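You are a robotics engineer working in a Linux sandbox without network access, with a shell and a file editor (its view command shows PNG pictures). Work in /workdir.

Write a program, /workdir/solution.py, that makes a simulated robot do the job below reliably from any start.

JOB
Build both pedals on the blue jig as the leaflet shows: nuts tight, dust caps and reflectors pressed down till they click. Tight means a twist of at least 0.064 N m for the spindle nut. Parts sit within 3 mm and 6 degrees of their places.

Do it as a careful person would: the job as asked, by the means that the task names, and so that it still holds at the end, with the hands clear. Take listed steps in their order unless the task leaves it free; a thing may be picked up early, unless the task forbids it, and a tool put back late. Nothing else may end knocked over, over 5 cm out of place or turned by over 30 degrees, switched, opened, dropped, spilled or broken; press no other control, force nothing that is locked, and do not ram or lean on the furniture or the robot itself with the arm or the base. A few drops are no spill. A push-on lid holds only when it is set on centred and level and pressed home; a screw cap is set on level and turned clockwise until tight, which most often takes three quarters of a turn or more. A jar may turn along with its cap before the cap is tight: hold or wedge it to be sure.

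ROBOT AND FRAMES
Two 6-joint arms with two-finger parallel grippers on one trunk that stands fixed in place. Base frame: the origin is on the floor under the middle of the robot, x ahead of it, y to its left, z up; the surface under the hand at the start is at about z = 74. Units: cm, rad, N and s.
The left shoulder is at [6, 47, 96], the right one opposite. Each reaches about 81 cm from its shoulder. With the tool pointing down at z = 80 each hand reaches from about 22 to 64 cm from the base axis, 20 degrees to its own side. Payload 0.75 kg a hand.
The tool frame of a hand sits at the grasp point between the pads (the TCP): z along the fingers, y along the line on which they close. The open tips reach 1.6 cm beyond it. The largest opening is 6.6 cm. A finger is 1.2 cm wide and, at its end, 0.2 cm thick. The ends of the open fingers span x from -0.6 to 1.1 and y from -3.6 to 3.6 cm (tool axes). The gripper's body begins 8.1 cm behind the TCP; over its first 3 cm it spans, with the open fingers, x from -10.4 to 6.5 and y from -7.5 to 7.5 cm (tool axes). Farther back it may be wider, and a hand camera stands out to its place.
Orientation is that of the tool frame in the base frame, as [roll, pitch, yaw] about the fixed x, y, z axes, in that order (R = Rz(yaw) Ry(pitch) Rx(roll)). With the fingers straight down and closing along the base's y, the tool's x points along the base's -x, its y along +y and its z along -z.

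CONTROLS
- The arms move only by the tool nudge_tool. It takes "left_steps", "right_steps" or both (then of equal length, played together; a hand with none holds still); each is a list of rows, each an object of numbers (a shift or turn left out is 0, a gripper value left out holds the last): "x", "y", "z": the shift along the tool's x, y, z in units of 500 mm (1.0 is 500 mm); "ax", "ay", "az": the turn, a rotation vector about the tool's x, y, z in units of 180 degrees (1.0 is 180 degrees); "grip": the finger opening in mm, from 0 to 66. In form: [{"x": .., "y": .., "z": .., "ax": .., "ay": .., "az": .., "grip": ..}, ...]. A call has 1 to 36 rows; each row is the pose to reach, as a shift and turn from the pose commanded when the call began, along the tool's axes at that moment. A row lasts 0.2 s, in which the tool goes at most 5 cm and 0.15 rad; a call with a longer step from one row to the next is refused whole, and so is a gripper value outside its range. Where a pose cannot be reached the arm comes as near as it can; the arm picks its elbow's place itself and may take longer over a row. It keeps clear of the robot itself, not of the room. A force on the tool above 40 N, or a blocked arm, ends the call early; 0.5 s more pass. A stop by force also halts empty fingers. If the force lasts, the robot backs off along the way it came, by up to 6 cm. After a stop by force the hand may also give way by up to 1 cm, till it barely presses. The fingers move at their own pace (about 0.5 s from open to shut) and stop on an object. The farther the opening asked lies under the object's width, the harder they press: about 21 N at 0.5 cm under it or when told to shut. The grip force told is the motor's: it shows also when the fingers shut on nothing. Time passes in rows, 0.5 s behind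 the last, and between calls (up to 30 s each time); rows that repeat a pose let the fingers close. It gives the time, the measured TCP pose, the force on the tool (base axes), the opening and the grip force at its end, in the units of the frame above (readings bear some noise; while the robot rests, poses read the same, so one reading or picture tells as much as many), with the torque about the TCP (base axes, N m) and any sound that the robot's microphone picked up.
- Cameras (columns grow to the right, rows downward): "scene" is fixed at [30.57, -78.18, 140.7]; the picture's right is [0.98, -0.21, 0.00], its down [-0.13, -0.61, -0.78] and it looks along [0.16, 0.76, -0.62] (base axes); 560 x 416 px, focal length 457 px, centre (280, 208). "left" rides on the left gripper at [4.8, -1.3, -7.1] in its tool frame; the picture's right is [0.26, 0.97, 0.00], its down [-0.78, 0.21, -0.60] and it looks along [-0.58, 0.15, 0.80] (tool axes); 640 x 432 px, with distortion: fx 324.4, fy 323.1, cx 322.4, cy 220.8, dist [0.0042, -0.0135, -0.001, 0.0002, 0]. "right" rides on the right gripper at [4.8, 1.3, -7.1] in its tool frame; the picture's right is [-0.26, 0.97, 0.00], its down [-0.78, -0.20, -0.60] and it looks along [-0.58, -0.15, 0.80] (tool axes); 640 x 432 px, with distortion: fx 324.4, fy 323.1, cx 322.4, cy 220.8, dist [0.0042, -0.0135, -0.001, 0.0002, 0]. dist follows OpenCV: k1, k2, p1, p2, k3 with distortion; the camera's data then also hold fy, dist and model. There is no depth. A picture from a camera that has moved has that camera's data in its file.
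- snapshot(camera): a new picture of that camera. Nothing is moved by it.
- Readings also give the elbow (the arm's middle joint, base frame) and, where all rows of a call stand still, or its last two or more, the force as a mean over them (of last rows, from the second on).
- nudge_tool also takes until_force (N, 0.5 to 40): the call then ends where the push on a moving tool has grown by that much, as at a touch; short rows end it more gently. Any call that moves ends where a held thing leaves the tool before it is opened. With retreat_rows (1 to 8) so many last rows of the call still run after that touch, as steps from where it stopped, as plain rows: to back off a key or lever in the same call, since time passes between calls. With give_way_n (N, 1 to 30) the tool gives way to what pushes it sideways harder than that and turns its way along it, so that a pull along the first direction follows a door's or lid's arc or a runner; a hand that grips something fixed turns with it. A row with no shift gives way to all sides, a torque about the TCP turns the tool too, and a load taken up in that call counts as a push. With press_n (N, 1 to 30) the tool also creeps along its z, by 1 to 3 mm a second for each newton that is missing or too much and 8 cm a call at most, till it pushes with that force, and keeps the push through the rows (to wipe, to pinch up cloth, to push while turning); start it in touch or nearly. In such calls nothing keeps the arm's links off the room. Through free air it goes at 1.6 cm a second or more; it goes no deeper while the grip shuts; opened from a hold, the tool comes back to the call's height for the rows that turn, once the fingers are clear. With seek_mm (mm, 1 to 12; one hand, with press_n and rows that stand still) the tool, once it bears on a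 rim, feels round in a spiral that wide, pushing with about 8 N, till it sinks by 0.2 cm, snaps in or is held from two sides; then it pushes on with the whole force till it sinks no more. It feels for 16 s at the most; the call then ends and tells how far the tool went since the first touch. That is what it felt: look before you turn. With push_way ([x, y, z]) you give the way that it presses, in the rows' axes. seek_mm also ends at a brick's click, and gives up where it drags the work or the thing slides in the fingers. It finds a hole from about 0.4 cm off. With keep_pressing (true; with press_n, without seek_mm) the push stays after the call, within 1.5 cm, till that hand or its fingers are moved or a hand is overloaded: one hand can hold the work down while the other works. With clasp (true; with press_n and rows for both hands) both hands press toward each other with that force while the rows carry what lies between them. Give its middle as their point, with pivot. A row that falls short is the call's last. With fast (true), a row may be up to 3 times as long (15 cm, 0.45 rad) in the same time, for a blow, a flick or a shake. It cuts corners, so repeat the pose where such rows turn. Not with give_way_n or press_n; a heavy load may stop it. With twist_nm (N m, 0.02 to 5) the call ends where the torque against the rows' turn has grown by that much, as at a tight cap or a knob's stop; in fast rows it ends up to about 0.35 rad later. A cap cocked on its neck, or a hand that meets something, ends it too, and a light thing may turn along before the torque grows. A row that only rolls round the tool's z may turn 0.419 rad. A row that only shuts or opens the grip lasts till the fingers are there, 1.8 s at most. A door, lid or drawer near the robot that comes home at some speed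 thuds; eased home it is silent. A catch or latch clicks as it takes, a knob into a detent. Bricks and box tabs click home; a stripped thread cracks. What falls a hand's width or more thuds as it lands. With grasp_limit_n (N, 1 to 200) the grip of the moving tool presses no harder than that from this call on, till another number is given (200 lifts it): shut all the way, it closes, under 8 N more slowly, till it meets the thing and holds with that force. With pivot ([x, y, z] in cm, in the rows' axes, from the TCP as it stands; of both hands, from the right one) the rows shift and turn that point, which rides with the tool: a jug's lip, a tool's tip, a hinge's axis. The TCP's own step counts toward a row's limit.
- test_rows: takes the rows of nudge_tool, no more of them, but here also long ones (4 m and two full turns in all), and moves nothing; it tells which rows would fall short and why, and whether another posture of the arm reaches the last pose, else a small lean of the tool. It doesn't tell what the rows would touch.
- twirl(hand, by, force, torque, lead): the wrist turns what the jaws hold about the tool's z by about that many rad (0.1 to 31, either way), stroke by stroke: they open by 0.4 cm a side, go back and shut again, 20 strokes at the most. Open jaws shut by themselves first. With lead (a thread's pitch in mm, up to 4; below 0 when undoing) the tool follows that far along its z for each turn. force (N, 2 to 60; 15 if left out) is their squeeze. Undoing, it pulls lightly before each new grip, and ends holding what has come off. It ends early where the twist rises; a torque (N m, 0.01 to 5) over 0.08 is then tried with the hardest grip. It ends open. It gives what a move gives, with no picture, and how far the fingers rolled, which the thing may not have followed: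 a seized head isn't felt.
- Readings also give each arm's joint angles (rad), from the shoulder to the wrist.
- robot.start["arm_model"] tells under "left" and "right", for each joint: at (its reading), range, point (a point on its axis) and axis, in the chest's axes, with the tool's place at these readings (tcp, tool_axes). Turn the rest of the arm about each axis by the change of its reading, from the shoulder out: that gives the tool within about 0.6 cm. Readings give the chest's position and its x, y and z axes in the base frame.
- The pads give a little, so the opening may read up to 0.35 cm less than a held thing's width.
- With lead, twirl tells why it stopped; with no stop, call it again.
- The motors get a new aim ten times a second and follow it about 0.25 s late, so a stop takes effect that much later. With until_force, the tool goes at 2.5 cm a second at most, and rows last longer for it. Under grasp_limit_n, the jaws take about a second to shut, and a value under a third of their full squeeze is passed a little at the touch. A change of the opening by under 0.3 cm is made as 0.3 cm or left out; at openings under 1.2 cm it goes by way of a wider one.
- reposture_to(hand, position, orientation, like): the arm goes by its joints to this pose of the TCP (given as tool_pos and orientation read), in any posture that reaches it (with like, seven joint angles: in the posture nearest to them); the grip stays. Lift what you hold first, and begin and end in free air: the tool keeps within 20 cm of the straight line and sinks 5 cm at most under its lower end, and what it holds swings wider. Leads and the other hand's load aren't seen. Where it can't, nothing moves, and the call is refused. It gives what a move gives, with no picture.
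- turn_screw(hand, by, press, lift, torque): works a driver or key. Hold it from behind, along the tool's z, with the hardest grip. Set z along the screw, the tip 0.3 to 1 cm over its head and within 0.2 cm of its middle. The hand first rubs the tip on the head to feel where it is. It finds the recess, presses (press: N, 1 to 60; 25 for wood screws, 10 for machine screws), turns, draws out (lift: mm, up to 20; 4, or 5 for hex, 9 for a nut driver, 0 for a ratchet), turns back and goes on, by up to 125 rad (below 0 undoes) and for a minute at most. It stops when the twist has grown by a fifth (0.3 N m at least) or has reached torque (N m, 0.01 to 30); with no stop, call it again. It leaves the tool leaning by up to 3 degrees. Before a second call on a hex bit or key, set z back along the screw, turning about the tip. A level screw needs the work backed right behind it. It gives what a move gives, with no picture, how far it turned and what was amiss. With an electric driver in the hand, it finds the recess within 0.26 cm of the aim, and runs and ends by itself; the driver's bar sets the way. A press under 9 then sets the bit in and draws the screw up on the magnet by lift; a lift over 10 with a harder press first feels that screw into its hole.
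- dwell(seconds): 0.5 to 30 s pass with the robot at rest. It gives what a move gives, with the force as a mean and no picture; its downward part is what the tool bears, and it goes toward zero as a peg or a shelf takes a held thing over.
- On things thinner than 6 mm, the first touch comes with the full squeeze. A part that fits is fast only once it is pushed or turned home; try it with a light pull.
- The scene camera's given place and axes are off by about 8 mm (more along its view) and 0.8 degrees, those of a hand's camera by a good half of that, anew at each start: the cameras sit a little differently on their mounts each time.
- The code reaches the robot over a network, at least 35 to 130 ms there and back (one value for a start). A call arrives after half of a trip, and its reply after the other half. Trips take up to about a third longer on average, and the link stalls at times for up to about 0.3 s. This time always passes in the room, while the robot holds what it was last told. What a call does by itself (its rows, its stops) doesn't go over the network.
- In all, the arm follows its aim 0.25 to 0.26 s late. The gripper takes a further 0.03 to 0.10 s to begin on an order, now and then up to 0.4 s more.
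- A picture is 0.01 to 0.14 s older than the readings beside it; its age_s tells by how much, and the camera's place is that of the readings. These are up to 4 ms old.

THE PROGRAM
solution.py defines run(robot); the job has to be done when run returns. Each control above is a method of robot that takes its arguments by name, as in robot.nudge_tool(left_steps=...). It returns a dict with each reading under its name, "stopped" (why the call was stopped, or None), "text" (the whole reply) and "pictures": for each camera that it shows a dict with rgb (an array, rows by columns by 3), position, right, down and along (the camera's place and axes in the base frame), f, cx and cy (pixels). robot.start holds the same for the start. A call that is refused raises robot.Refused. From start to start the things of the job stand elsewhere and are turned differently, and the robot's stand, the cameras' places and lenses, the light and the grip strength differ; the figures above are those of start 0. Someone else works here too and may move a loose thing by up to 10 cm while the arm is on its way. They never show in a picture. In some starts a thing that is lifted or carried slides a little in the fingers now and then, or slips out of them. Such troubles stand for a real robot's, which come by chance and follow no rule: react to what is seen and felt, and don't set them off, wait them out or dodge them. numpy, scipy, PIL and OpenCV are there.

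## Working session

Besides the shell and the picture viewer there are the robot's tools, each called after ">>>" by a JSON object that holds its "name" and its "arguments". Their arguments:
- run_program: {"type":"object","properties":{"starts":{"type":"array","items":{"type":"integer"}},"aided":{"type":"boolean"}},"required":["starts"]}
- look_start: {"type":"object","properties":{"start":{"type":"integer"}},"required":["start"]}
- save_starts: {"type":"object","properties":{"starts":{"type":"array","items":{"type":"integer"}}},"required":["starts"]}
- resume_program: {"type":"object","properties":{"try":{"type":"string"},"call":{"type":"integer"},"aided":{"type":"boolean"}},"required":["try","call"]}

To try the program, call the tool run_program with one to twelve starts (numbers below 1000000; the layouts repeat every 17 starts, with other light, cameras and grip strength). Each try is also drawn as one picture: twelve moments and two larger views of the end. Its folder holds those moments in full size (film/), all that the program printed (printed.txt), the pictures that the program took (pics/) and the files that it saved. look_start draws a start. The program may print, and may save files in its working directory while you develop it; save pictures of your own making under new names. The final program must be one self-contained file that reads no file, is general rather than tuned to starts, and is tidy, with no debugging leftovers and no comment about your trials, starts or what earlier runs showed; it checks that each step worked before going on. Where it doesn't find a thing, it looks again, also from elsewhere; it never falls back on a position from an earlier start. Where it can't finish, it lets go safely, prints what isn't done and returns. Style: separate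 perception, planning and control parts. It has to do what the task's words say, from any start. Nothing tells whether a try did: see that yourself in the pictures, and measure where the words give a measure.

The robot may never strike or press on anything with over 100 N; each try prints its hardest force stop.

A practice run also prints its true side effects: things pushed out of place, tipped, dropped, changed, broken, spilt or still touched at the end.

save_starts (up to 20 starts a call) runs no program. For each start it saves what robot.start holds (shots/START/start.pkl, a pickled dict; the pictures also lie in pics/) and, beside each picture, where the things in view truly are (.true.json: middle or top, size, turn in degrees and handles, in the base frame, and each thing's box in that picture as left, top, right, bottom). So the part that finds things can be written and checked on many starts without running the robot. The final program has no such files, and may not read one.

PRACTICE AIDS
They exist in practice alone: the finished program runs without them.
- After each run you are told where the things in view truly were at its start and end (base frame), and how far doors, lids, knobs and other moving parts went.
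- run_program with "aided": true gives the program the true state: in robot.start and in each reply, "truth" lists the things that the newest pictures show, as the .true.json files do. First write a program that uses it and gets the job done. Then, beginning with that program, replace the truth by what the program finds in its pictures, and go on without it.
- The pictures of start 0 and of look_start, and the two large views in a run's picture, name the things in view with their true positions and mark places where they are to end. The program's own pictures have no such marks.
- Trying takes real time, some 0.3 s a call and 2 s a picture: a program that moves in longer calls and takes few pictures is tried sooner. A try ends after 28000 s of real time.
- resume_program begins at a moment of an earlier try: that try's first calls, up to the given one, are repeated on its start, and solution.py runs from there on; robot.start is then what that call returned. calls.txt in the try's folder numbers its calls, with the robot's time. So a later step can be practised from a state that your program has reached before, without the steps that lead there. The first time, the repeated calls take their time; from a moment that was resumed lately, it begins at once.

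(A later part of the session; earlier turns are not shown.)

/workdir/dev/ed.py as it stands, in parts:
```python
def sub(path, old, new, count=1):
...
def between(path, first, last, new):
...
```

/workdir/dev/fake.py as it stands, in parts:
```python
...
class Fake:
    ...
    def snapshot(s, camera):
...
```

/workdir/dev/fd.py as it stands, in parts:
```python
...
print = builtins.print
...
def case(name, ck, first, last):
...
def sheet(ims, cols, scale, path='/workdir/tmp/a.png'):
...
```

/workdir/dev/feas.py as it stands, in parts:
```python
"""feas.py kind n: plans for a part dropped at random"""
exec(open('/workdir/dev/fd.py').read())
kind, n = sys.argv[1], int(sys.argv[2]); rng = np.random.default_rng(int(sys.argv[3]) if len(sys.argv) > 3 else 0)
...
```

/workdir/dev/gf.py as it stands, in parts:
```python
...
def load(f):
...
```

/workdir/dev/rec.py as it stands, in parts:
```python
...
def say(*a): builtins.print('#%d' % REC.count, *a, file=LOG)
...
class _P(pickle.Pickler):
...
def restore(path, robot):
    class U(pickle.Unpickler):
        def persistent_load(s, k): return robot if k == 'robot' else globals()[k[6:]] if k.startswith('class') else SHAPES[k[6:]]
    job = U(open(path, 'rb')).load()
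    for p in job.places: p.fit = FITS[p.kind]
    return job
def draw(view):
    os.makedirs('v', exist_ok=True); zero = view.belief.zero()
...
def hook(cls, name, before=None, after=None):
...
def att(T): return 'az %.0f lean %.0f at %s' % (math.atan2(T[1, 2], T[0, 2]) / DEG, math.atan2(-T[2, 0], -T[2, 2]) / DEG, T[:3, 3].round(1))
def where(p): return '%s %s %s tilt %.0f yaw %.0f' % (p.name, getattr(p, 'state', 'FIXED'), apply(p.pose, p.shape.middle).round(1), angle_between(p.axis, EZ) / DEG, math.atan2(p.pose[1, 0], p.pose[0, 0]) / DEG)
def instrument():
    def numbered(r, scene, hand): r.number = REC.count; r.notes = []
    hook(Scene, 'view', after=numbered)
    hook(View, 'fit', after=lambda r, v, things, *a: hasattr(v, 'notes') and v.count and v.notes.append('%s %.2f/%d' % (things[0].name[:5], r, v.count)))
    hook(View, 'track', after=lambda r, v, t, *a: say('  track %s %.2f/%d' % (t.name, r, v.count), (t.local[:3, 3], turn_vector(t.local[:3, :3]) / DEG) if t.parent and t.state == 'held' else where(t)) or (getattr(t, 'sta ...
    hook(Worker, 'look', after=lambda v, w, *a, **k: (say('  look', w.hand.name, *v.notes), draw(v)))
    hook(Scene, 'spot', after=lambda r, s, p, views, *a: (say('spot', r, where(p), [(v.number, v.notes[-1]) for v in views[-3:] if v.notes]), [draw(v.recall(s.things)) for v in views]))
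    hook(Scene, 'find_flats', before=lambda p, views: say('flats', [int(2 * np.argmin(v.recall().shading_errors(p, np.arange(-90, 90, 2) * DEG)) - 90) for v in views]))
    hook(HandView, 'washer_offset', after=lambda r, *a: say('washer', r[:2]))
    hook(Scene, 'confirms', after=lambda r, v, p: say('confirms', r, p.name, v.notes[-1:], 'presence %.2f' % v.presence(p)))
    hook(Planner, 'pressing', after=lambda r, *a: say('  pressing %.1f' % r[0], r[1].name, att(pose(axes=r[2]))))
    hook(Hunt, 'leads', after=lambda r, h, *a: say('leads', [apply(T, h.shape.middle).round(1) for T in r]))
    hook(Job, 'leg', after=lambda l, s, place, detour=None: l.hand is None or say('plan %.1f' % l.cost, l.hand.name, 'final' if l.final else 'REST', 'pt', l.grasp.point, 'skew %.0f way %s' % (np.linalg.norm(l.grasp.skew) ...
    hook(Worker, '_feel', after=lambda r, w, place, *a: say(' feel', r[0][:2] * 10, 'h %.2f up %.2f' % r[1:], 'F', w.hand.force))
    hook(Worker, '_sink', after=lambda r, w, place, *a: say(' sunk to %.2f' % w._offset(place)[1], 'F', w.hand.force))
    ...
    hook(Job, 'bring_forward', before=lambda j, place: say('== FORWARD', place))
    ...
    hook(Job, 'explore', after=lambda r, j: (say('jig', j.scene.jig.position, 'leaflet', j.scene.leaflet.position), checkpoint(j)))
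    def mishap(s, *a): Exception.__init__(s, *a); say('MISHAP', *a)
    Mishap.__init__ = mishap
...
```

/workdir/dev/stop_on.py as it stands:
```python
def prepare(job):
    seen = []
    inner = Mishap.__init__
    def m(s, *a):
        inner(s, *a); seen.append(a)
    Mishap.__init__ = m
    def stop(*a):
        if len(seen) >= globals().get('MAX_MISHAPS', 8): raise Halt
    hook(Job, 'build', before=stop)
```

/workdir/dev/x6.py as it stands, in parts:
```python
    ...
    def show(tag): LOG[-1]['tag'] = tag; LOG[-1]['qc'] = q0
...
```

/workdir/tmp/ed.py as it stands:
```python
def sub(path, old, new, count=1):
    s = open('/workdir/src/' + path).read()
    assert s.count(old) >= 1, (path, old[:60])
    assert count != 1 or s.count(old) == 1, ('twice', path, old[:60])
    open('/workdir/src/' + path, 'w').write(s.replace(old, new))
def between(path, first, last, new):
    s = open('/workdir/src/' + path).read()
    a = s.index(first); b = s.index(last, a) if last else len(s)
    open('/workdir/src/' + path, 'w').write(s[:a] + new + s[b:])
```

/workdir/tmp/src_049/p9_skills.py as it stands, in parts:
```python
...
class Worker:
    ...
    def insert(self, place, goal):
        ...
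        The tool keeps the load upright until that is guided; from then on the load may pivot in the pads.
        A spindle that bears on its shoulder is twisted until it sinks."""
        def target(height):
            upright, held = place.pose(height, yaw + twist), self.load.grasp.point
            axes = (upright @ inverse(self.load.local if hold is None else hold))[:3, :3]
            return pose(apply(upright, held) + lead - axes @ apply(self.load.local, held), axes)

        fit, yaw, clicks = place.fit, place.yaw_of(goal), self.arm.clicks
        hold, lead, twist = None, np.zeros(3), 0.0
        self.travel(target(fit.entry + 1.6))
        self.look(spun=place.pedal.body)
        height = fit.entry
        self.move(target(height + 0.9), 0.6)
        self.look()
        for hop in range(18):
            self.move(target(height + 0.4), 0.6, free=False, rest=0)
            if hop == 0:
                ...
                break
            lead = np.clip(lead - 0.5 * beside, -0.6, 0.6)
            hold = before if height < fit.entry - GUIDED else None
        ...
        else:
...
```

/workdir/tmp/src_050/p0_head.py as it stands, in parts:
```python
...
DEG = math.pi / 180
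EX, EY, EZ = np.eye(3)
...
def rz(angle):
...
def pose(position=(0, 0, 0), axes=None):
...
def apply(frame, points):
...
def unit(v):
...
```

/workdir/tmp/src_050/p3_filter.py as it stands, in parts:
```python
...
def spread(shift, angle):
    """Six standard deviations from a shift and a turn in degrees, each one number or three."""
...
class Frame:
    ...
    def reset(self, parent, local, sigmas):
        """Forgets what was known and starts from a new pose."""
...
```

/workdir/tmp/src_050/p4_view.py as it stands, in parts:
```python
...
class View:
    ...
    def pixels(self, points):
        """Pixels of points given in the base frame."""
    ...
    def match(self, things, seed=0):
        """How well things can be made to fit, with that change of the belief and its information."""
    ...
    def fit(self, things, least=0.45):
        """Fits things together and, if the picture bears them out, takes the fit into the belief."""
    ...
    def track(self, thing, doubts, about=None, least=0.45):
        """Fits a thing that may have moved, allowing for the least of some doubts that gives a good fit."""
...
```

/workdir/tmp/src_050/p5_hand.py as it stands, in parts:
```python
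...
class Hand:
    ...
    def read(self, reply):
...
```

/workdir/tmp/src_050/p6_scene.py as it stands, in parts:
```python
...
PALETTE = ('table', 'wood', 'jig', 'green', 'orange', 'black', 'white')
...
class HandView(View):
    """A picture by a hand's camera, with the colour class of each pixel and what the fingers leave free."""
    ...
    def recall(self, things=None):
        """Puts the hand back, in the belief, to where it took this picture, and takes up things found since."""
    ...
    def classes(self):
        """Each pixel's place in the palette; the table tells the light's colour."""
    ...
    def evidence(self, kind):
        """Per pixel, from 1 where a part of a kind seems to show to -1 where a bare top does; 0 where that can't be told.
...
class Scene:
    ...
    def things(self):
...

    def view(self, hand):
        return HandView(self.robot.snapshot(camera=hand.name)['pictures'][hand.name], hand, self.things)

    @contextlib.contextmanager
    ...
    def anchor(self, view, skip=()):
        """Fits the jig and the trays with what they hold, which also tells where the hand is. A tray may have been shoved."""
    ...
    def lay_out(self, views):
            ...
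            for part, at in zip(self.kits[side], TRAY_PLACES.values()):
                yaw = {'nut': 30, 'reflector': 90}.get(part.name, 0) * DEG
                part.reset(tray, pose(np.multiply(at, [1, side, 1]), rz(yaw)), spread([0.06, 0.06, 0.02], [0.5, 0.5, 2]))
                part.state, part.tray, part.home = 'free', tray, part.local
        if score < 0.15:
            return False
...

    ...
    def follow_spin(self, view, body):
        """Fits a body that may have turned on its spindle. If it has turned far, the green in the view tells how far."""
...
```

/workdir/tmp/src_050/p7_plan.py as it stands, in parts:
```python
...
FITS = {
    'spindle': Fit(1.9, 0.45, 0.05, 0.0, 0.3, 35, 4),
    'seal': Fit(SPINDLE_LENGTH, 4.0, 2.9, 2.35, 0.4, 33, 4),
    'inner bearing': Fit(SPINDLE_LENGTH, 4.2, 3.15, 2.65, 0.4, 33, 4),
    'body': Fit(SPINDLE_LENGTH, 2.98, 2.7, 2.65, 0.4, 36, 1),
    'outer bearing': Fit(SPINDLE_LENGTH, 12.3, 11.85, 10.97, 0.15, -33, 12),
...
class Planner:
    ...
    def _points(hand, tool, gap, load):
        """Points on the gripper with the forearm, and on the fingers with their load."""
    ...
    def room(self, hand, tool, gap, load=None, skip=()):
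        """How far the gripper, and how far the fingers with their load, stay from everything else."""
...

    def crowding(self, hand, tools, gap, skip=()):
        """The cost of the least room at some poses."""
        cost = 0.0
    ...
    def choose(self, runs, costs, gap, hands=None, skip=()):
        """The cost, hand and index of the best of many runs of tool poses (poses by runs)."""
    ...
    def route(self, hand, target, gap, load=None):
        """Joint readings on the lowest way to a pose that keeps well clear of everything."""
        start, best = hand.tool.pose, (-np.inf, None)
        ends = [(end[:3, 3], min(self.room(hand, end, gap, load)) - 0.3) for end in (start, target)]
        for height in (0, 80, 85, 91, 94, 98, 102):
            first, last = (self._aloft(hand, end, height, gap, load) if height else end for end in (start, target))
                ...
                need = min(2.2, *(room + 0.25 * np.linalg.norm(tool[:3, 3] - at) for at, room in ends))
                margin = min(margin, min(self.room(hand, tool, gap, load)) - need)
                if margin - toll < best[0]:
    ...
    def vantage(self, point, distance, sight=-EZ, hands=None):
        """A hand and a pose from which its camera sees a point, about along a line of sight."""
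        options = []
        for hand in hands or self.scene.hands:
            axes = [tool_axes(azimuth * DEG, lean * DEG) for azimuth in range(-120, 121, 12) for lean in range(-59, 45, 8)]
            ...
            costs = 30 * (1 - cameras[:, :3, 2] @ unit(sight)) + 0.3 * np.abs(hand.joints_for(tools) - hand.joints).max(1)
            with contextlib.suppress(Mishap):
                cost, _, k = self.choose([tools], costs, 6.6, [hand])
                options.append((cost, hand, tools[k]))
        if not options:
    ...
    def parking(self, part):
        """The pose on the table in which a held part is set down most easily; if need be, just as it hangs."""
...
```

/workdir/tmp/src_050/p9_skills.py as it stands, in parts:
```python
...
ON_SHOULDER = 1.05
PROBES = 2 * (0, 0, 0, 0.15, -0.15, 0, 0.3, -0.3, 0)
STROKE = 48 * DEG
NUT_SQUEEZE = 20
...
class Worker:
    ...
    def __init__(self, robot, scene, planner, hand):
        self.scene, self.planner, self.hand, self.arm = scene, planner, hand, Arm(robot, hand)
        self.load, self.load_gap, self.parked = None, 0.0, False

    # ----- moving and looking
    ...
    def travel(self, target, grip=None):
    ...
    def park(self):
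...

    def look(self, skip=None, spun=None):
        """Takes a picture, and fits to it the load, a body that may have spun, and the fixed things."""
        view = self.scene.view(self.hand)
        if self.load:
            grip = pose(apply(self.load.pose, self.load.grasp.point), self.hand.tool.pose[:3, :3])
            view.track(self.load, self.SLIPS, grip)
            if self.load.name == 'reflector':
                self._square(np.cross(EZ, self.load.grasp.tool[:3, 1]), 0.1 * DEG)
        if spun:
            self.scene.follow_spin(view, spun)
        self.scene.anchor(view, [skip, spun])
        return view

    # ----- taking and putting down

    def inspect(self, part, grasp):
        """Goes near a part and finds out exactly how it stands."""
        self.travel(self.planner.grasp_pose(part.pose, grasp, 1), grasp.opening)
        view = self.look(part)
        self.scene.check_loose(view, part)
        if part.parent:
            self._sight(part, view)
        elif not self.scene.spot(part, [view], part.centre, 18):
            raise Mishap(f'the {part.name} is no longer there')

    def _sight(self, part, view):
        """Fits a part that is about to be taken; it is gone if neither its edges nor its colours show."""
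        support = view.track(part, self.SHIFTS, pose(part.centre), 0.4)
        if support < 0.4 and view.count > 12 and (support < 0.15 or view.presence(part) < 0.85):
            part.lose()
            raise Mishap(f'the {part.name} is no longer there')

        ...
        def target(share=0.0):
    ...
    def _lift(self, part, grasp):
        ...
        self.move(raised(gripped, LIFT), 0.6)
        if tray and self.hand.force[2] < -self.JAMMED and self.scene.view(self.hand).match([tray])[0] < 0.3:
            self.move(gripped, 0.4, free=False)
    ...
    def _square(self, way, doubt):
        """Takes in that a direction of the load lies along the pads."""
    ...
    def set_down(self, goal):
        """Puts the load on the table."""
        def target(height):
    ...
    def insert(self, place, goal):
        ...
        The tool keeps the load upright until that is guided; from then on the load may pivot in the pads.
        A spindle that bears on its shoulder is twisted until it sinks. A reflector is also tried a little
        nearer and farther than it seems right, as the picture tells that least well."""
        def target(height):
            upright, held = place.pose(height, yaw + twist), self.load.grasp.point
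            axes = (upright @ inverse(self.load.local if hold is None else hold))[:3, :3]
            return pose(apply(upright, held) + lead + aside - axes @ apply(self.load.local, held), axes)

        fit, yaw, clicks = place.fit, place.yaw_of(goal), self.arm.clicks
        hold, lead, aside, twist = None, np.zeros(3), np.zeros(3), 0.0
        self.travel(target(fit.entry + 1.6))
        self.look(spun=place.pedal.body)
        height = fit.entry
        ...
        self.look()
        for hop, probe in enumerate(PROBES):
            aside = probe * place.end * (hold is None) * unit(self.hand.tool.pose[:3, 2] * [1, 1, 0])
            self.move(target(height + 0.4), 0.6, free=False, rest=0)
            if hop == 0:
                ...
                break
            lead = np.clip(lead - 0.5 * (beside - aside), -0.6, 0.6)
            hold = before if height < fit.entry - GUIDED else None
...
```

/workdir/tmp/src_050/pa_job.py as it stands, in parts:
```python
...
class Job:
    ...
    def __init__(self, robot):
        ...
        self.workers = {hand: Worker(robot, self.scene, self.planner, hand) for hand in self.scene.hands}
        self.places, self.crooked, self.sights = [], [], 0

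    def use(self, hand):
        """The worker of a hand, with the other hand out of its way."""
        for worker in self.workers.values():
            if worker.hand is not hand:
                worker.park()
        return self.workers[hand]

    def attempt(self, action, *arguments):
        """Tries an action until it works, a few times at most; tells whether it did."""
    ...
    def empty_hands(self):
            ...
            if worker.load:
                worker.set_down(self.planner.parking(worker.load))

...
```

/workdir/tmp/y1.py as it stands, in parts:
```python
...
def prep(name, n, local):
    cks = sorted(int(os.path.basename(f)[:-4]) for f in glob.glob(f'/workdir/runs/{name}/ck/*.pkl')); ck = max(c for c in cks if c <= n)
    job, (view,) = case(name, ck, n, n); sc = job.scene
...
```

```bash
cd /workdir/dev; sed -n 1,22p ../src/p0_head.py; python - <<'EOF'
from ed import *
# --- perception
sub('p6_scene', """        return HandView(self.robot.snapshot(camera=hand.name)['pictures'][hand.name], hand, self.things)
""", """        return HandView(self.robot.snapshot(camera=hand.name)['pictures'][hand.name], hand, self.things + self.other(hand).fingers)
""")
sub('p6_scene', """    def view(self, hand):
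""", """    def other(self, hand):
        return self.hands[1 - self.hands.index(hand)]

    def view(self, hand):
""")
sub('p6_scene', """                yaw = {'nut': 30, 'reflector': 90}.get(part.name, 0) * DEG
                part.reset(tray, pose(np.multiply(at, [1, side, 1]), rz(yaw)), spread([0.06, 0.06, 0.02], [0.5, 0.5, 2]))
""", """                yaw = {'nut': 30, 'reflector': 90}.get(part.name, 0) * DEG
                doubt = spread(0.03, 0.3) if part.name == 'reflector' else spread([0.06, 0.06, 0.02], [0.5, 0.5, 2])
                part.reset(tray, pose(np.multiply(at, [1, side, 1]), rz(yaw)), doubt)
""")
# --- planning
sub('p7_plan', """    def crowding(self, hand, tools, gap, skip=()):
""", """    def apart(self, hand, tool):
        \"\"\"How far an arm stays from the other one as that stands now.\"\"\"
        other = self.scene.other(hand)
        return cdist(*(np.vstack(self._points(one, at, one.gap, None))[::5] for one, at in ((hand, tool), (other, other.tool.pose)))).min()

    def crowding(self, hand, tools, gap, skip=()):
""")
sub('p7_plan', """        start, best = hand.tool.pose, (-np.inf, None)
        ends = [(end[:3, 3], min(self.room(hand, end, gap, load)) - 0.3) for end in (start, target)]
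""", """        def room_at(tool):
            return min(*self.room(hand, tool, gap, load), self.apart(hand, tool) - 4)

        start, best = hand.tool.pose, (-np.inf, None)
        ends = [(end[:3, 3], room_at(end) - 0.3) for end in (start, target)]
""")
sub('p7_plan', "margin = min(margin, min(self.room(hand, tool, gap, load)) - need)", "margin = min(margin, room_at(tool) - need)")
sub('p7_plan', """        \"\"\"A hand and a pose from which its camera sees a point, about along a line of sight.\"\"\"
""", """        \"\"\"A hand and a pose from which its camera sees a point, about along a line of sight.
        It keeps away from the other hand if that holds a part.\"\"\"
""")
sub('p7_plan', """            with contextlib.suppress(Mishap):
                cost, _, k = self.choose([tools], costs, 6.6, [hand])
""", """            if any(part.holder is self.scene.other(hand) for part in self.scene.parts):
                costs += [np.inf if self.apart(hand, tool) < 10 else 0 for tool in tools]
            with contextlib.suppress(Mishap):
                cost, _, k = self.choose([tools], costs, 6.6, [hand])
""")
# --- skills
sub('p9_skills', "PROBES = 2 * (0, 0, 0, 0.15, -0.15, 0, 0.3, -0.3, 0)\n", "")
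sub('p9_skills', """        self.load, self.load_gap, self.parked = None, 0.0, False
""", """        self.load, self.load_gap, self.parked, self.partner = None, 0.0, False, None
""")
between('p9_skills', "    def look(self, skip=None, spun=None):", "    # ----- taking and putting down", '''    def look(self, skip=None, spun=None):
        """Takes a picture, and fits to it the load, a body that may have spun, and the fixed things.
        A hand sees its own reflector edge on, so how that has slipped is told by the partner while it watches."""
        view = self.scene.view(self.hand)
        if self.load:
            self._follow_load(view, self.SLIPS[:1] if self.load.name == 'reflector' else self.SLIPS)
        if spun:
            self.scene.follow_spin(view, spun)
        self.scene.anchor(view, [skip, spun])
        if self.load and not self.partner.parked:
            self._follow_load(self.partner.look(spun=spun), self.SLIPS[1:])
        return view

    def _follow_load(self, view, slips):
        view.track(self.load, slips, pose(apply(self.load.pose, self.load.grasp.point), self.hand.tool.pose[:3, :3]))
        if self.load.name == 'reflector':
            self._square(np.cross(EZ, self.load.grasp.tool[:3, 1]), 0.1 * DEG)

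    def watch(self, part):
        """Comes to look at a part in the partner's hand, along the line on which the fingers close on it."""
        across = part.holder.tool.pose[:3, 1] * [1, 1, 0]
        sight = across * np.sign(across @ (part.position - self.hand.shoulder)) - 0.6 * EZ
        with contextlib.suppress(Mishap):
            self.travel(self.planner.vantage(part.position, 25, sight, [self.hand])[1], 6.6)

''')
sub('p9_skills', """        \"\"\"Fits a part that is about to be taken; it is gone if neither its edges nor its colours show.\"\"\"
        support = view.track(part, self.SHIFTS, pose(part.centre), 0.4)
""", """        \"\"\"Fits a part that is about to be taken; it is gone if neither its edges nor its colours show.
        A reflector in its holder can only stand as the slot does.\"\"\"
        slotted = part.name == 'reflector' and part.parent is not None
        support = view.track(part, self.SHIFTS[:1] if slotted else self.SHIFTS, pose(part.centre), 0.4)
""")
sub('p9_skills', "self.scene.view(self.hand).match([tray])[0] < 0.3", "self.scene.view(self.hand).match([tray])[0] < 0.6")
sub('p9_skills', """        A spindle that bears on its shoulder is twisted until it sinks. A reflector is also tried a little
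        nearer and farther than it seems right, as the picture tells that least well.\"\"\"
""", """        A spindle that bears on its shoulder is twisted until it sinks.\"\"\"
""")
sub('p9_skills', "apply(upright, held) + lead + aside - axes", "apply(upright, held) + lead - axes")
sub('p9_skills', """        hold, lead, aside, twist = None, np.zeros(3), np.zeros(3), 0.0
        self.travel(target(fit.entry + 1.6))
""", """        hold, lead, twist = None, np.zeros(3), 0.0
        self.travel(target(fit.entry + 1.6))
        if place.end and not self.partner.load:
            self.partner.watch(self.load)
""")
sub('p9_skills', """        for hop, probe in enumerate(PROBES):
            aside = probe * place.end * (hold is None) * unit(self.hand.tool.pose[:3, 2] * [1, 1, 0])
""", """        for hop in range(18):
""")
sub('p9_skills', "lead - 0.5 * (beside - aside)", "lead - 0.5 * beside")
# --- job
sub('pa_job', """        self.places, self.crooked, self.sights = [], [], 0
""", """        for hand, worker in self.workers.items():
            worker.partner = self.workers[self.scene.other(hand)]
        self.places, self.crooked, self.sights = [], [], 0
""")
between('pa_job', "    def use(self, hand):", "    def attempt(", '''    def use(self, hand):
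        """The worker of a hand, with the other hand out of its way."""
        self.workers[hand].partner.park()
        return self.workers[hand]

''')
sub('pa_job', "                worker.set_down(self.planner.parking(worker.load))", "                self.use(worker.hand).set_down(self.planner.parking(worker.load))")
EOF
cat ed.py; grep -n "^from\|^import" ../src/p0_head.py
```

```text
"""Builds two platform pedals on the blue jig, in the order of the leaflet.

Perception fits solid models of the things to the edges in the pictures and keeps their poses,
with the errors of arms and cameras, in one Kalman filter. Planning picks grasps that the arms
reach without touching anything else. Control brings the soft arms to those poses.
Lengths are in cm, angles in rad, forces in N.
"""
import collections
import contextlib
import functools
import itertools
import math

import cv2
import numpy as np
from scipy.spatial import ConvexHull
from scipy.spatial.transform import Rotation

# ======================================================================================
# Geometry
# ======================================================================================

def sub(path, old, new, count=1):
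    s = open('/workdir/src/' + path.removesuffix('.py') + '.py').read()
    assert s.count(old) >= 1, (path, old[:60])
    assert count != 1 or s.count(old) == 1, ('twice', path, old[:60])
    open('/workdir/src/' + path.removesuffix('.py') + '.py', 'w').write(s.replace(old, new))
def between(path, first, last, new):
    s = open('/workdir/src/' + path.removesuffix('.py') + '.py').read()
    a = s.index(first); b = s.index(last, a) if last else len(s)
    open('/workdir/src/' + path.removesuffix('.py') + '.py', 'w').write(s[:a] + new + s[b:])
8:import collections
9:import contextlib
10:import functools
11:import itertools
12:import math
14:import cv2
15:import numpy as np
16:from scipy.spatial import ConvexHull
17:from scipy.spatial.transform import Rotation
```

```bash
cd /workdir/dev; python - <<'EOF'
from ed import *
sub('p0_head', "from scipy.spatial import ConvexHull\n", "from scipy.spatial import ConvexHull\nfrom scipy.spatial.distance import cdist\n")
s = open('rec.py').read()
s = s.replace("    for p in job.places: p.fit = FITS[p.kind]\n", "    for p in job.places: p.fit = FITS[p.kind]\n    for h, w in job.workers.items(): w.partner = job.workers[job.scene.other(h)]\n")
s = s.replace("def instrument():\n", '''def watched(r, w, part):
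    cam = w.hand.camera.pose; across = part.holder.tool.pose[:3, 1]; ray = unit(part.position - cam[:3, 3])
    body = np.vstack(w.planner._points(part.holder, part.holder.tool.pose, .4, None)[0]) - cam[:3, 3]
    clear = np.linalg.norm(np.cross(body, ray), axis=1)[body @ ray < np.linalg.norm(part.position - cam[:3, 3])]
    say('WATCH', w.hand.name, 'parked' if w.parked else '', 'off %.0f' % (math.acos(abs(unit(ray * [1, 1, 0]) @ across)) / DEG), 'elev %.0f' % (math.asin(-ray[2]) / DEG), 'apart %.1f' % w.planner.apart(w.hand, w.hand.tool.pose), 'clear %.1f' % clear.min(initial=99), att(w.hand.tool.pose))
def instrument():
    hook(Worker, 'watch', after=watched)
''')
open('rec.py', 'w').write(s)
s = open('dry.py').read()
s = s.replace("def mishap(s, *a)", "hook(Worker, 'watch', after=watched)\ndef mishap(s, *a)", 1)
open('dry.py', 'w').write(s)
s = open('stop_on.py').read()
s = s.replace("if len(seen) >= globals().get('MAX_MISHAPS', 8): raise Halt", "if len(seen) >= globals().get('MAX_MISHAPS', 8) or REC.clock > globals().get('MAX_CLOCK', 3300): raise Halt")
open('stop_on.py', 'w').write(s)
EOF
cat dryall.sh; tail -n 12 dry.py; ls ../runs | grep -E "03[56]_" | tr '\n' ' '
```

```text
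#!/bin/bash
cd /workdir; printf '%s\n' "$@" | OMP_NUM_THREADS=1 xargs -P2 -I{} sh -c 'timeout 280 python dev/dry.py {} 2>&1 | tail -n 3 | cut -c1-100 | sed "s/^/{}: /"'
def watch(a, path, *x, **k):
    w = job.workers[a.hand]
    if len(path) > 5 and k.get('free', True):
        rooms = np.array([job.planner.room(a.hand, a.hand.tool_at(q), a.hand.gap, w.load) for q in path])
        if rooms[:, 0].min() < .5: say('  TIGHT', rooms.min(0))
    bad = np.abs(a.kinematics.confine(np.array(path)) - path).max(1) > .002
    if bad.any(): say('  LIMIT', np.array(path)[bad][0])
hook(Arm, 'follow', before=watch)
if len(sys.argv) > 2:
    import cProfile; cProfile.run('job.work()', 'prof')
else: job.work()
job.finish(); say('END t=%.0f cpu=%.0f' % (REC.clock, time.process_time()))
035_start0 035_start1 035_start2 035_start3 035_start4 035_start5 035_start6 035_start7 035_start8 036_start10 036_start11 036_start12 036_start13 036_start14 036_start15 036_start16 036_start9 
```

```bash
cd /workdir; time dev/dryall.sh 0 1 2 3 6 8 10 11; grep -h -E "WATCH|MISHAP" tmp/dry{0,1,2,3,6,8,10,11}/log.txt | cut -c1-120
```

```text
0: Both pedals are built.
1: Both pedals are built.
3: Both pedals are built.
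2: Both pedals are built.
8: Both pedals are built.
10: Both pedals are built.
6: Both pedals are built.
11: Both pedals are built.
#383 MISHAP neither hand gets there
#383 MISHAP neither hand gets a view there
#383 WATCH right parked off 9 elev 19 apart 47.2 clear 10.1 az -14 lean 14 at [ 31. -53. 103.]
#407 MISHAP neither hand gets there
#407 MISHAP neither hand gets a view there
#407 WATCH right parked off 8 elev 17 apart 55.3 clear 10.4 az -14 lean 14 at [ 31. -53. 103.]
#432 MISHAP neither hand gets there
#432 MISHAP neither hand gets a view there
#432 WATCH left parked off 29 elev 19 apart 42.8 clear 5.7 az 14 lean 14 at [ 31.  53. 103.]
#456 MISHAP neither hand gets there
#456 MISHAP neither hand gets a view there
#456 WATCH left parked off 25 elev 17 apart 51.6 clear 7.3 az 14 lean 14 at [ 31.  53. 103.]
#400 MISHAP neither hand gets there
#400 MISHAP neither hand gets a view there
#400 WATCH right parked off 25 elev 17 apart 53.2 clear 7.4 az -14 lean 14 at [ 31. -53. 103.]
#424 MISHAP neither hand gets there
#424 MISHAP neither hand gets a view there
#424 WATCH right parked off 28 elev 19 apart 45.0 clear 5.8 az -14 lean 14 at [ 31. -53. 103.]
#454 MISHAP neither hand gets there
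#454 MISHAP neither hand gets a view there
#454 WATCH left parked off 3 elev 22 apart 45.5 clear 9.3 az 14 lean 11 at [ 31.  53. 103.]
#478 MISHAP neither hand gets there
#478 MISHAP neither hand gets a view there
#478 WATCH left parked off 2 elev 19 apart 53.4 clear 9.6 az 14 lean 11 at [ 31.  53. 103.]
#398 MISHAP neither hand gets there
#398 MISHAP neither hand gets a view there
#398 WATCH right parked off 25 elev 17 apart 53.3 clear 7.3 az -14 lean 14 at [ 31. -53. 103.]
#422 MISHAP neither hand gets there
#422 MISHAP neither hand gets a view there
#422 WATCH right parked off 28 elev 19 apart 45.0 clear 5.7 az -14 lean 14 at [ 31. -53. 103.]
#452 MISHAP neither hand gets there
#452 MISHAP neither hand gets a view there
#452 WATCH left parked off 5 elev 21 apart 44.8 clear 9.5 az 14 lean 11 at [ 31.  53. 103.]
#476 MISHAP neither hand gets there
#476 MISHAP neither hand gets a view there
#476 WATCH left parked off 5 elev 18 apart 52.8 clear 9.8 az 14 lean 11 at [ 31.  53. 103.]
#383 MISHAP neither hand gets there
#383 MISHAP neither hand gets a view there
#383 WATCH right parked off 27 elev 18 apart 48.8 clear 6.6 az -14 lean 14 at [ 31. -53. 103.]
#413 WATCH right  off 25 elev 17 apart 10.1 clear 10.8 az 96 lean 37 at [ 51.1 -16.   92.4]
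#439 MISHAP neither hand gets there
#439 MISHAP neither hand gets a view there
#439 WATCH left parked off 23 elev 17 apart 55.2 clear 7.5 az 14 lean 13 at [ 31.  53. 103.]
#463 MISHAP neither hand gets there
#463 MISHAP neither hand gets a view there
#463 WATCH left parked off 26 elev 19 apart 47.3 clear 6.9 az 14 lean 13 at [ 31.  53. 103.]
#404 MISHAP neither hand gets there
#404 MISHAP neither hand gets a view there
#404 WATCH right parked off 25 elev 17 apart 52.8 clear 7.7 az -14 lean 14 at [ 31. -53. 103.]
#429 MISHAP neither hand gets there
#429 MISHAP neither hand gets a view there
#429 WATCH right parked off 28 elev 19 apart 44.5 clear 6.1 az -14 lean 14 at [ 31. -53. 103.]
#464 MISHAP neither hand gets there
#464 MISHAP neither hand gets a view there
#464 WATCH left parked off 21 elev 21 apart 46.6 clear 10.3 az 14 lean 11 at [ 31.  53. 103.]
#488 MISHAP neither hand gets there
#488 MISHAP neither hand gets a view there
#488 WATCH left parked off 18 elev 18 apart 54.0 clear 10.6 az 14 lean 11 at [ 31.  53. 103.]
#380 WATCH right  off 34 elev 18 apart 10.1 clear 10.9 az 72 lean 37 at [ 42.5 -18.   92.4]
#406 WATCH right  off 22 elev 18 apart 10.3 clear 10.5 az 60 lean 37 at [ 47.1 -11.9  92.4]
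#433 MISHAP neither hand gets there
#433 MISHAP neither hand gets a view there
#433 WATCH left parked off 24 elev 17 apart 52.3 clear 7.3 az 14 lean 13 at [ 31.  53. 103.]
#457 MISHAP neither hand gets there
#457 MISHAP neither hand gets a view there
#457 WATCH left parked off 22 elev 15 apart 60.3 clear 7.9 az 14 lean 13 at [ 31.  53. 103.]
#383 MISHAP neither hand gets there
#383 MISHAP neither hand gets a view there
#383 WATCH right parked off 27 elev 18 apart 48.1 clear 6.6 az -14 lean 13 at [ 31. -53. 103.]
#413 WATCH right  off 30 elev 18 apart 10.0 clear 10.9 az 84 lean 37 at [ 47.  -15.5  92.4]
#439 MISHAP neither hand gets there
#439 MISHAP neither hand gets a view there
#439 WATCH left parked off 28 elev 18 apart 48.4 clear 6.8 az 14 lean 14 at [ 31.  53. 103.]
#463 MISHAP neither hand gets there
#463 MISHAP neither hand gets a view there
#463 WATCH left parked off 25 elev 17 apart 56.4 clear 7.4 az 14 lean 14 at [ 31.  53. 103.]
#379 MISHAP neither hand gets there
#379 MISHAP neither hand gets a view there
#379 WATCH right parked off 23 elev 16 apart 57.6 clear 7.6 az -14 lean 14 at [ 31. -53. 103.]
#403 MISHAP neither hand gets there
#403 MISHAP neither hand gets a view there
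#403 WATCH right parked off 26 elev 18 apart 49.5 clear 7.0 az -14 lean 14 at [ 31. -53. 103.]
#433 MISHAP neither hand gets there
#433 MISHAP neither hand gets a view there
#433 WATCH left parked off 18 elev 23 apart 43.0 clear 10.5 az 14 lean 11 at [ 31.  53. 103.]
#457 MISHAP neither hand gets there
#457 MISHAP neither hand gets a view there
#457 WATCH left parked off 15 elev 20 apart 50.3 clear 10.5 az 14 lean 11 at [ 31.  53. 103.]
real	3m23.445s
user	6m8.107s
sys	0m2.883s
```

```bash
cd /workdir/dev; python - <<'EOF'
from ed import *
sub('p7_plan', "if self.apart(hand, tool) < 10 else", "if self.apart(hand, tool) < 8 else")
sub('p9_skills', "self.planner.vantage(part.position, 25, sight", "self.planner.vantage(part.position, 28, sight")
EOF
cd ..; dev/dryall.sh 0 1 4 5 7 9 12 13 | tr '\n' ' '; echo; grep -h -E "WATCH|MISHAP" tmp/dry{0,1,4,5,7,9,12,13}/log.txt | cut -c5-100
```

```text
0: Both pedals are built. 1: Both pedals are built. 4: Both pedals are built. 5: Both pedals are built. 7: Both pedals are built. 9: Both pedals are built. 12: Both pedals are built. 13: Both pedals are built. 
 WATCH right  off 4 elev 25 apart 8.2 clear 8.0 az 60 lean 29 at [40.3 -9.4 95.7]
 WATCH right  off 4 elev 25 apart 8.2 clear 8.0 az 60 lean 29 at [45.2 -2.4 95.7]
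 WATCH left  off 4 elev 25 apart 10.0 clear 8.1 az -96 lean 29 at [52.8 16.  95.8]
 WATCH left  off 17 elev 25 apart 8.0 clear 6.8 az -84 lean 29 at [49.2  6.8 95.8]
 WATCH right  off 16 elev 24 apart 8.1 clear 6.9 az 84 lean 29 at [49.6 -4.8 95.7]
 WATCH right  off 4 elev 24 apart 8.8 clear 8.2 az 96 lean 29 at [ 53.2 -14.   95.7]
 WATCH left  off 3 elev 33 apart 8.3 clear 7.3 az -72 lean 21 at [44.4 12.4 98.1]
 WATCH left  off 3 elev 25 apart 9.4 clear 8.7 az -72 lean 29 at [48.3  6.2 95.7]
 WATCH right  off 15 elev 25 apart 8.2 clear 7.0 az 84 lean 29 at [49.4 -5.  95.8]
 WATCH right  off 6 elev 25 apart 8.2 clear 8.7 az 60 lean 29 at [39.9 -8.9 95.8]
 WATCH left  off 4 elev 25 apart 10.0 clear 8.0 az -96 lean 29 at [53.  15.9 95.8]
 WATCH left  off 16 elev 25 apart 8.4 clear 6.6 az -84 lean 29 at [49.4  6.7 95.8]
 WATCH right  off 13 elev 17 apart 9.1 clear 8.4 az 96 lean 37 at [52.5 -6.6 93.2]
 WATCH right  off 5 elev 25 apart 8.0 clear 8.0 az 60 lean 29 at [40.5 -9.4 95.7]
 WATCH left  off 4 elev 25 apart 10.0 clear 8.1 az -96 lean 29 at [53.2 16.  95.7]
 WATCH left  off 16 elev 25 apart 8.5 clear 6.6 az -84 lean 29 at [49.5  6.8 95.7]
 WATCH right  off 12 elev 17 apart 9.0 clear 8.6 az 96 lean 37 at [52.3 -7.1 93.3]
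 WATCH right  off 4 elev 25 apart 8.0 clear 8.2 az 60 lean 29 at [40.3 -9.8 95.8]
 WATCH left  off 5 elev 25 apart 10.0 clear 8.0 az -96 lean 29 at [52.9 15.5 95.8]
 WATCH left  off 17 elev 25 apart 8.1 clear 6.7 az -84 lean 29 at [49.2  6.3 95.8]
 WATCH right  off 4 elev 16 apart 9.5 clear 9.5 az 96 lean 37 at [52.7 -6.4 93.2]
 WATCH right  off 5 elev 24 apart 8.9 clear 8.2 az 96 lean 29 at [ 52.6 -14.   95.8]
 WATCH left  off 3 elev 34 apart 8.3 clear 7.2 az -84 lean 21 at [47.6 14.1 98.1]
 WATCH left  off 8 elev 26 apart 8.1 clear 7.4 az -72 lean 29 at [47.   5.9 95.7]
 WATCH right  off 16 elev 25 apart 8.1 clear 6.7 az 84 lean 29 at [49.2 -5.  95.8]
 WATCH right  off 2 elev 25 apart 8.3 clear 8.5 az 72 lean 29 at [ 43.6 -11.7  95.8]
 WATCH left  off 13 elev 17 apart 9.4 clear 8.4 az -96 lean 37 at [52.1  8.4 93.2]
 WATCH left  off 4 elev 33 apart 8.2 clear 7.5 az -84 lean 21 at [47.8 13.8 98.1]
 WATCH right  off 15 elev 25 apart 8.3 clear 7.0 az 84 lean 29 at [48.9 -5.  95.8]
 WATCH right  off 3 elev 25 apart 8.4 clear 8.2 az 96 lean 29 at [ 52.6 -14.2  95.8]
 WATCH left  off 1 elev 33 apart 8.2 clear 6.9 az -72 lean 21 at [43.8 12.3 98.1]
 WATCH left  off 2 elev 25 apart 9.4 clear 8.5 az -72 lean 29 at [47.7  6.  95.7]
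```

```bash
cd /workdir/dev; python - <<'EOF'
from ed import *
sub('p9_skills', "self.planner.vantage(part.position, 28, sight", "self.planner.vantage(part.position, 30, sight")
EOF
cd ..; sh() { awk -v a=$2 -v b=$3 '{n=substr($1,2)+0} n>=a && n<=b' runs/050_start$1/log.txt | grep -v -E "look|PRINT|settled" | sed 's/array//g; s/  */ /g' | cut -c1-190; }; echo 160; sh 160 1592 1646; echo 163; sh 163 1466 1511
```

```text
160
#1593 left hand out of reach, approached as far as the arm can row 1 (row 1: joint 2 at its end (1 is at the shoulder); short by 1.1 cm and 0.052 rad)
#1594 MISHAP the left arm was stopped
#1594 == BUILD the left pedal's reflector t=2287 cpu=499
#1594 SET_DOWN left
#1596 track reflector 0.73/57 (([1.65, 0.19, 5.13]), ([-123.22, -123.67, 16.11]))
#1605 grip 1.6 gap 1.58 N 0.0 Fz -2.4 tz -0.02
#1607 spot False reflector lost [46.5 50.7 77.1] tilt 2 yaw 53 [(1607, 'refle 0.16/67')]
#1607 MISHAP the reflector did not stay where it was put
#1607 == BUILD the left pedal's reflector t=2302 cpu=501
#1607 FIND reflector lost [46.5 50.7 77.1] tilt 2 yaw 53
#1607 MISHAP neither hand gets there
#1609 MISHAP neither hand gets there
#1611 MISHAP neither hand gets there
#1614 leads []
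#1640 leads []
#1640 MISHAP the reflector was not found
#1640 == BUILD the left pedal's reflector t=2366 cpu=517
#1640 FIND reflector lost [46.5 50.7 79.1] tilt 0 yaw 0
#1640 MISHAP neither hand gets there
#1643 MISHAP neither hand gets there
#1646 MISHAP neither hand gets there
163
#1466 MISHAP the reflector does not go in
#1466 == BUILD the right pedal's reflector t=2205 cpu=506
#1466 SET_DOWN right
#1468 track reflector 0.59/64 (([ 0.83, -0.31, 4.73]), ([-123.1 , -122.84, -4.39]))
#1474 grip 1.6 gap 1.6 N 0.0 Fz -2.0 tz -0.04
#1476 spot True reflector free [ 42.9 -52.1 76.9] tilt 146 yaw -39 [(1476, 'refle 0.65/61')]
#1476 MISHAP no grasp takes the reflector to its place
#1476 == BUILD the right pedal's reflector t=2220 cpu=509
#1476 plan 93.4 right REST pt [0. 0. 3.2] skew 25 way 0 az 132 lean -43 at [ 43.7 -52.8 77.5] -> az -85 lean 45 at [ 43. -47.5 75.3]
#1476 INSPECT right
#1478 spot False reflector lost [ 42.9 -52.1 76.9] tilt 146 yaw -39 [(1478, 'refle 0.09/135')]
#1478 MISHAP the reflector is no longer there
#1478 == BUILD the right pedal's reflector t=2227 cpu=512
#1478 FIND reflector lost [ 42.9 -52.1 76.9] tilt 146 yaw -39
#1478 MISHAP neither hand gets there
#1480 MISHAP neither hand gets there
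#1482 MISHAP neither hand gets there
#1484 leads []
#1511 leads []
#1511 MISHAP the reflector was not found
#1511 == BUILD the right pedal's reflector t=2290 cpu=530
#1511 FIND reflector lost [ 42.9 -52.1 79.1] tilt 0 yaw 0
#1511 MISHAP neither hand gets there
```

```bash
cd /workdir; sed -n 1,30p src/p2_things.py >/dev/null; grep -n -A14 "^COLOURS\|^NOMINAL\|def colour_features" src/p1_shape.py | head -50; cat dev/fd.py; ls runs/050_start160/pics | head -5; ls runs/050_start160/pics | wc -l
```

```text
5:COLOURS = dict(
6-    table=(135, 148, 158), wood=(205, 160, 105), jig=(35, 85, 150), socket=(10, 30, 70),
7-    plate=(62, 56, 55), screw=(205, 198, 190), green=(40, 115, 55), bore=(18, 58, 28),
8-    orange=(215, 120, 25), black=(42, 40, 40), finger=(44, 40, 38), steel=(165, 158, 150),
9-    white=(212, 200, 182), blue=(55, 80, 150), red=(190, 55, 50), brass=(185, 140, 30),
10-    nut=(112, 107, 104), hollow=(4, 4, 4), shiny=(170, 165, 160))
11-COLOUR_ID = {name: k for k, name in enumerate(COLOURS)}
12-CREASED = [COLOUR_ID['green'], COLOUR_ID['jig'], COLOUR_ID['black']]
13-GLINTING = [COLOUR_ID['shiny'], COLOUR_ID['brass']]
14-
15-
16:def colour_features(rgb):
17-    """Log brightness and two log colour ratios: their steps hardly depend on the light."""
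18-    mix = np.array([[0.2, 0.2, 0.2], [0.71, -0.71, 0], [0.41, 0.41, -0.82]], np.float32)
19-    return np.log(np.asarray(rgb, np.float32) + 35) @ mix.T
20-
21-
22:NOMINAL = colour_features(list(COLOURS.values()))
23-
24-
25-def box(x, y, z, colour):
26-    """A solid from its three ranges; a single number stands for a range about zero."""
27-    ranges = [r if np.ndim(r) else (-r, r) for r in (x, y, z)]
28-    return np.array(list(itertools.product(*ranges)), float), colour
29-
30-
31-def cylinder(radius, z, colour, at=(0, 0), sides=24):
32-    """An upright cylinder, or with two radii a cone."""
33-    angles = (np.arange(sides) + 0.5) * 2 * math.pi / sides
34-    rims = [np.column_stack([at[0] + r * np.cos(angles), at[1] + r * np.sin(angles), np.full(sides, h)])
35-            for r, h in zip(np.broadcast_to(radius, 2), z)]
36-    return np.vstack(rims), colour
"""offline cases for the finder: case(run, ck, first, last) -> job, views"""
import sys, os, glob, pickle, copy, cv2, re, time
os.makedirs('/workdir/tmp/re', exist_ok=True); os.chdir('/workdir/tmp/re')
exec(compile(''.join(open(f).read() for f in sorted(glob.glob('/workdir/src/p*.py')) + ['/workdir/dev/rec.py']), 'solution.py', 'exec'))
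print = builtins.print
def load_calls(run):
    calls = {}; f = open(run + '/calls.pkl', 'rb')
    while True:
        try: c = pickle.load(f); calls[c[0]] = c
        except Exception: return calls
def case(name, ck, first, last):
    run = '/workdir/runs/' + name; calls = load_calls(run)
    pngs = sorted((p for p in glob.glob(run + '/pics/*.png') if not os.path.basename(p).startswith('000')), key=lambda p: int(os.path.basename(p).split('_')[0]))
    shots = dict(zip([n for n, c in calls.items() if c[1] == 'snapshot'], pngs))
    job = restore(f'{run}/ck/{ck}.pkl', None); scene, views = job.scene, []
    for n in range(first, last + 1):
        if n in shots:
            side, picture = next(iter(calls[n][3]['pictures'].items())); picture = dict(picture, rgb=cv2.imread(shots[n])[..., ::-1].copy())
            hand = next(h for h in scene.hands if h.name == side)
            hand.read(calls[max(k for k in calls if k < n and side + '_tool_pos' in calls[k][3])][3])
            views.append(HandView(picture, hand, scene.things)); views[-1].number = n; views[-1].free; scene.anchor(views[-1])
    return job, views
def overlay(view, things, rgb=None):
    im = (view.rgb if rgb is None else rgb).copy(); zero = view.belief.zero()
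    view.recall([t for t in view.things if t.name != 'finger' and t not in things] + things)
    for o in view.outlines(things, zero, 4.0):
        for p in view._motion(o, zero)[0]: cv2.circle(im, tuple((p * 16).clip(-9e4, 9e4).astype(int).tolist()), 14, (255, 0, 255), -1, cv2.LINE_AA, 4)
    return im
def sheet(ims, cols, scale, path='/workdir/tmp/a.png'):
    ims = [cv2.resize(i, None, fx=scale, fy=scale, interpolation=cv2.INTER_AREA) for i in ims]
    h, w = max(i.shape[0] for i in ims), max(i.shape[1] for i in ims); W = np.zeros((h * -(-len(ims) // cols), w * cols, 3), np.uint8)
    for j, im in enumerate(ims): W[j // cols * h:j // cols * h + im.shape[0], j % cols * w:j % cols * w + im.shape[1]] = im
    cv2.imwrite(path, W[..., ::-1])
def label(im, text):
    im = np.ascontiguousarray(im); cv2.putText(im, text, (4, 24), 0, 0.8, (255, 0, 0), 2, 16); return im
_restore = restore
def restore(path, robot):
    job = _restore(path, robot); sc = job.scene; sc.jig.shape = jig_shape()
    for side, kit in sc.kits.items():
        for part, at in itertools.zip_longest(kit, TRAY_PLACES.values()):
            if not hasattr(part, 'failures'): part.failures = []
            if not hasattr(part, 'tray'):
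                part.tray, part.home = (sc.trays[side], pose(np.multiply(at, [1, side, 1]), rz({'nut': 30, 'reflector': 90}.get(part.name, 0) * DEG))) if at else (None, None)
    return job
000_left.json
000_left.png
000_right.json
000_right.png
000_scene.json
826
```

```bash
cd /workdir/dev; cat > /workdir/tmp/t1.py <<'EOF'
exec(open('/workdir/dev/fd.py').read())
ims = []
for name, ck, a, b, at_ in (('050_start160', 1607, 1608, 1614, (48.6, 48.1, 74.2)), ('050_start162', 1642, 1643, 1650, (34.9, 0.1, 74.2)), ('049_start153', None, 0, 0, (44.1, -48.6, 74.2))):
    if ck is None:
        l = [x for x in open(f'/workdir/runs/{name}/log.txt') if 'FIND refl' in x][0]; ck = int(l.split()[0][1:]); a, b = ck + 1, ck + 8
        ck = max(k for k in (int(os.path.basename(f)[:-4]) for f in glob.glob(f'/workdir/runs/{name}/ck/*')) if k <= ck)
    job, views = case(name, ck, a, b)
    for v in views[:3]:
        v.recall(job.scene.things); p = v.pixels(np.array([at_]))[0].astype(int); x, y = np.clip(p - 60, 0, [520, 312])
        ev = v.evidence('reflector'); crop = (slice(y, y + 120), slice(x, x + 120))
        ims += [v.rgb[crop], np.repeat(((ev[crop] + 1) * 127).astype(np.uint8)[..., None], 3, 2)]
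        print(name, v.number, p, v.rgb[max(p[1] - 1,0):p[1] + 2, max(p[0] - 1,0):p[0] + 2].reshape(-1, 3).mean(0), PALETTE[v.classes[min(p[1],431), min(p[0],639)]])
sheet(ims, 6, 2)
EOF
OMP_NUM_THREADS=1 python /workdir/tmp/t1.py
```

```text
050_start160 1609 [357 218] [216.44 136.33  59.67] wood
050_start160 1611 [358 218] [207.   140.56  68.11] wood
050_start160 1614 [323 171] [227.11 156.56  85.44] wood
050_start162 1644 [319 203] [249.   236.78 218.56] white
050_start162 1647 [349 223] [239.89 151.33  65.89] wood
050_start162 1649 [321 243] [237.22 147.56  65.89] wood
049_start153 1621 [303 190] [222.22 132.33  63.89] wood
049_start153 1623 [316 234] [219.78 124.33  43.78] orange
049_start153 1625 [308 199] [238.44 155.44  95.  ] wood
```

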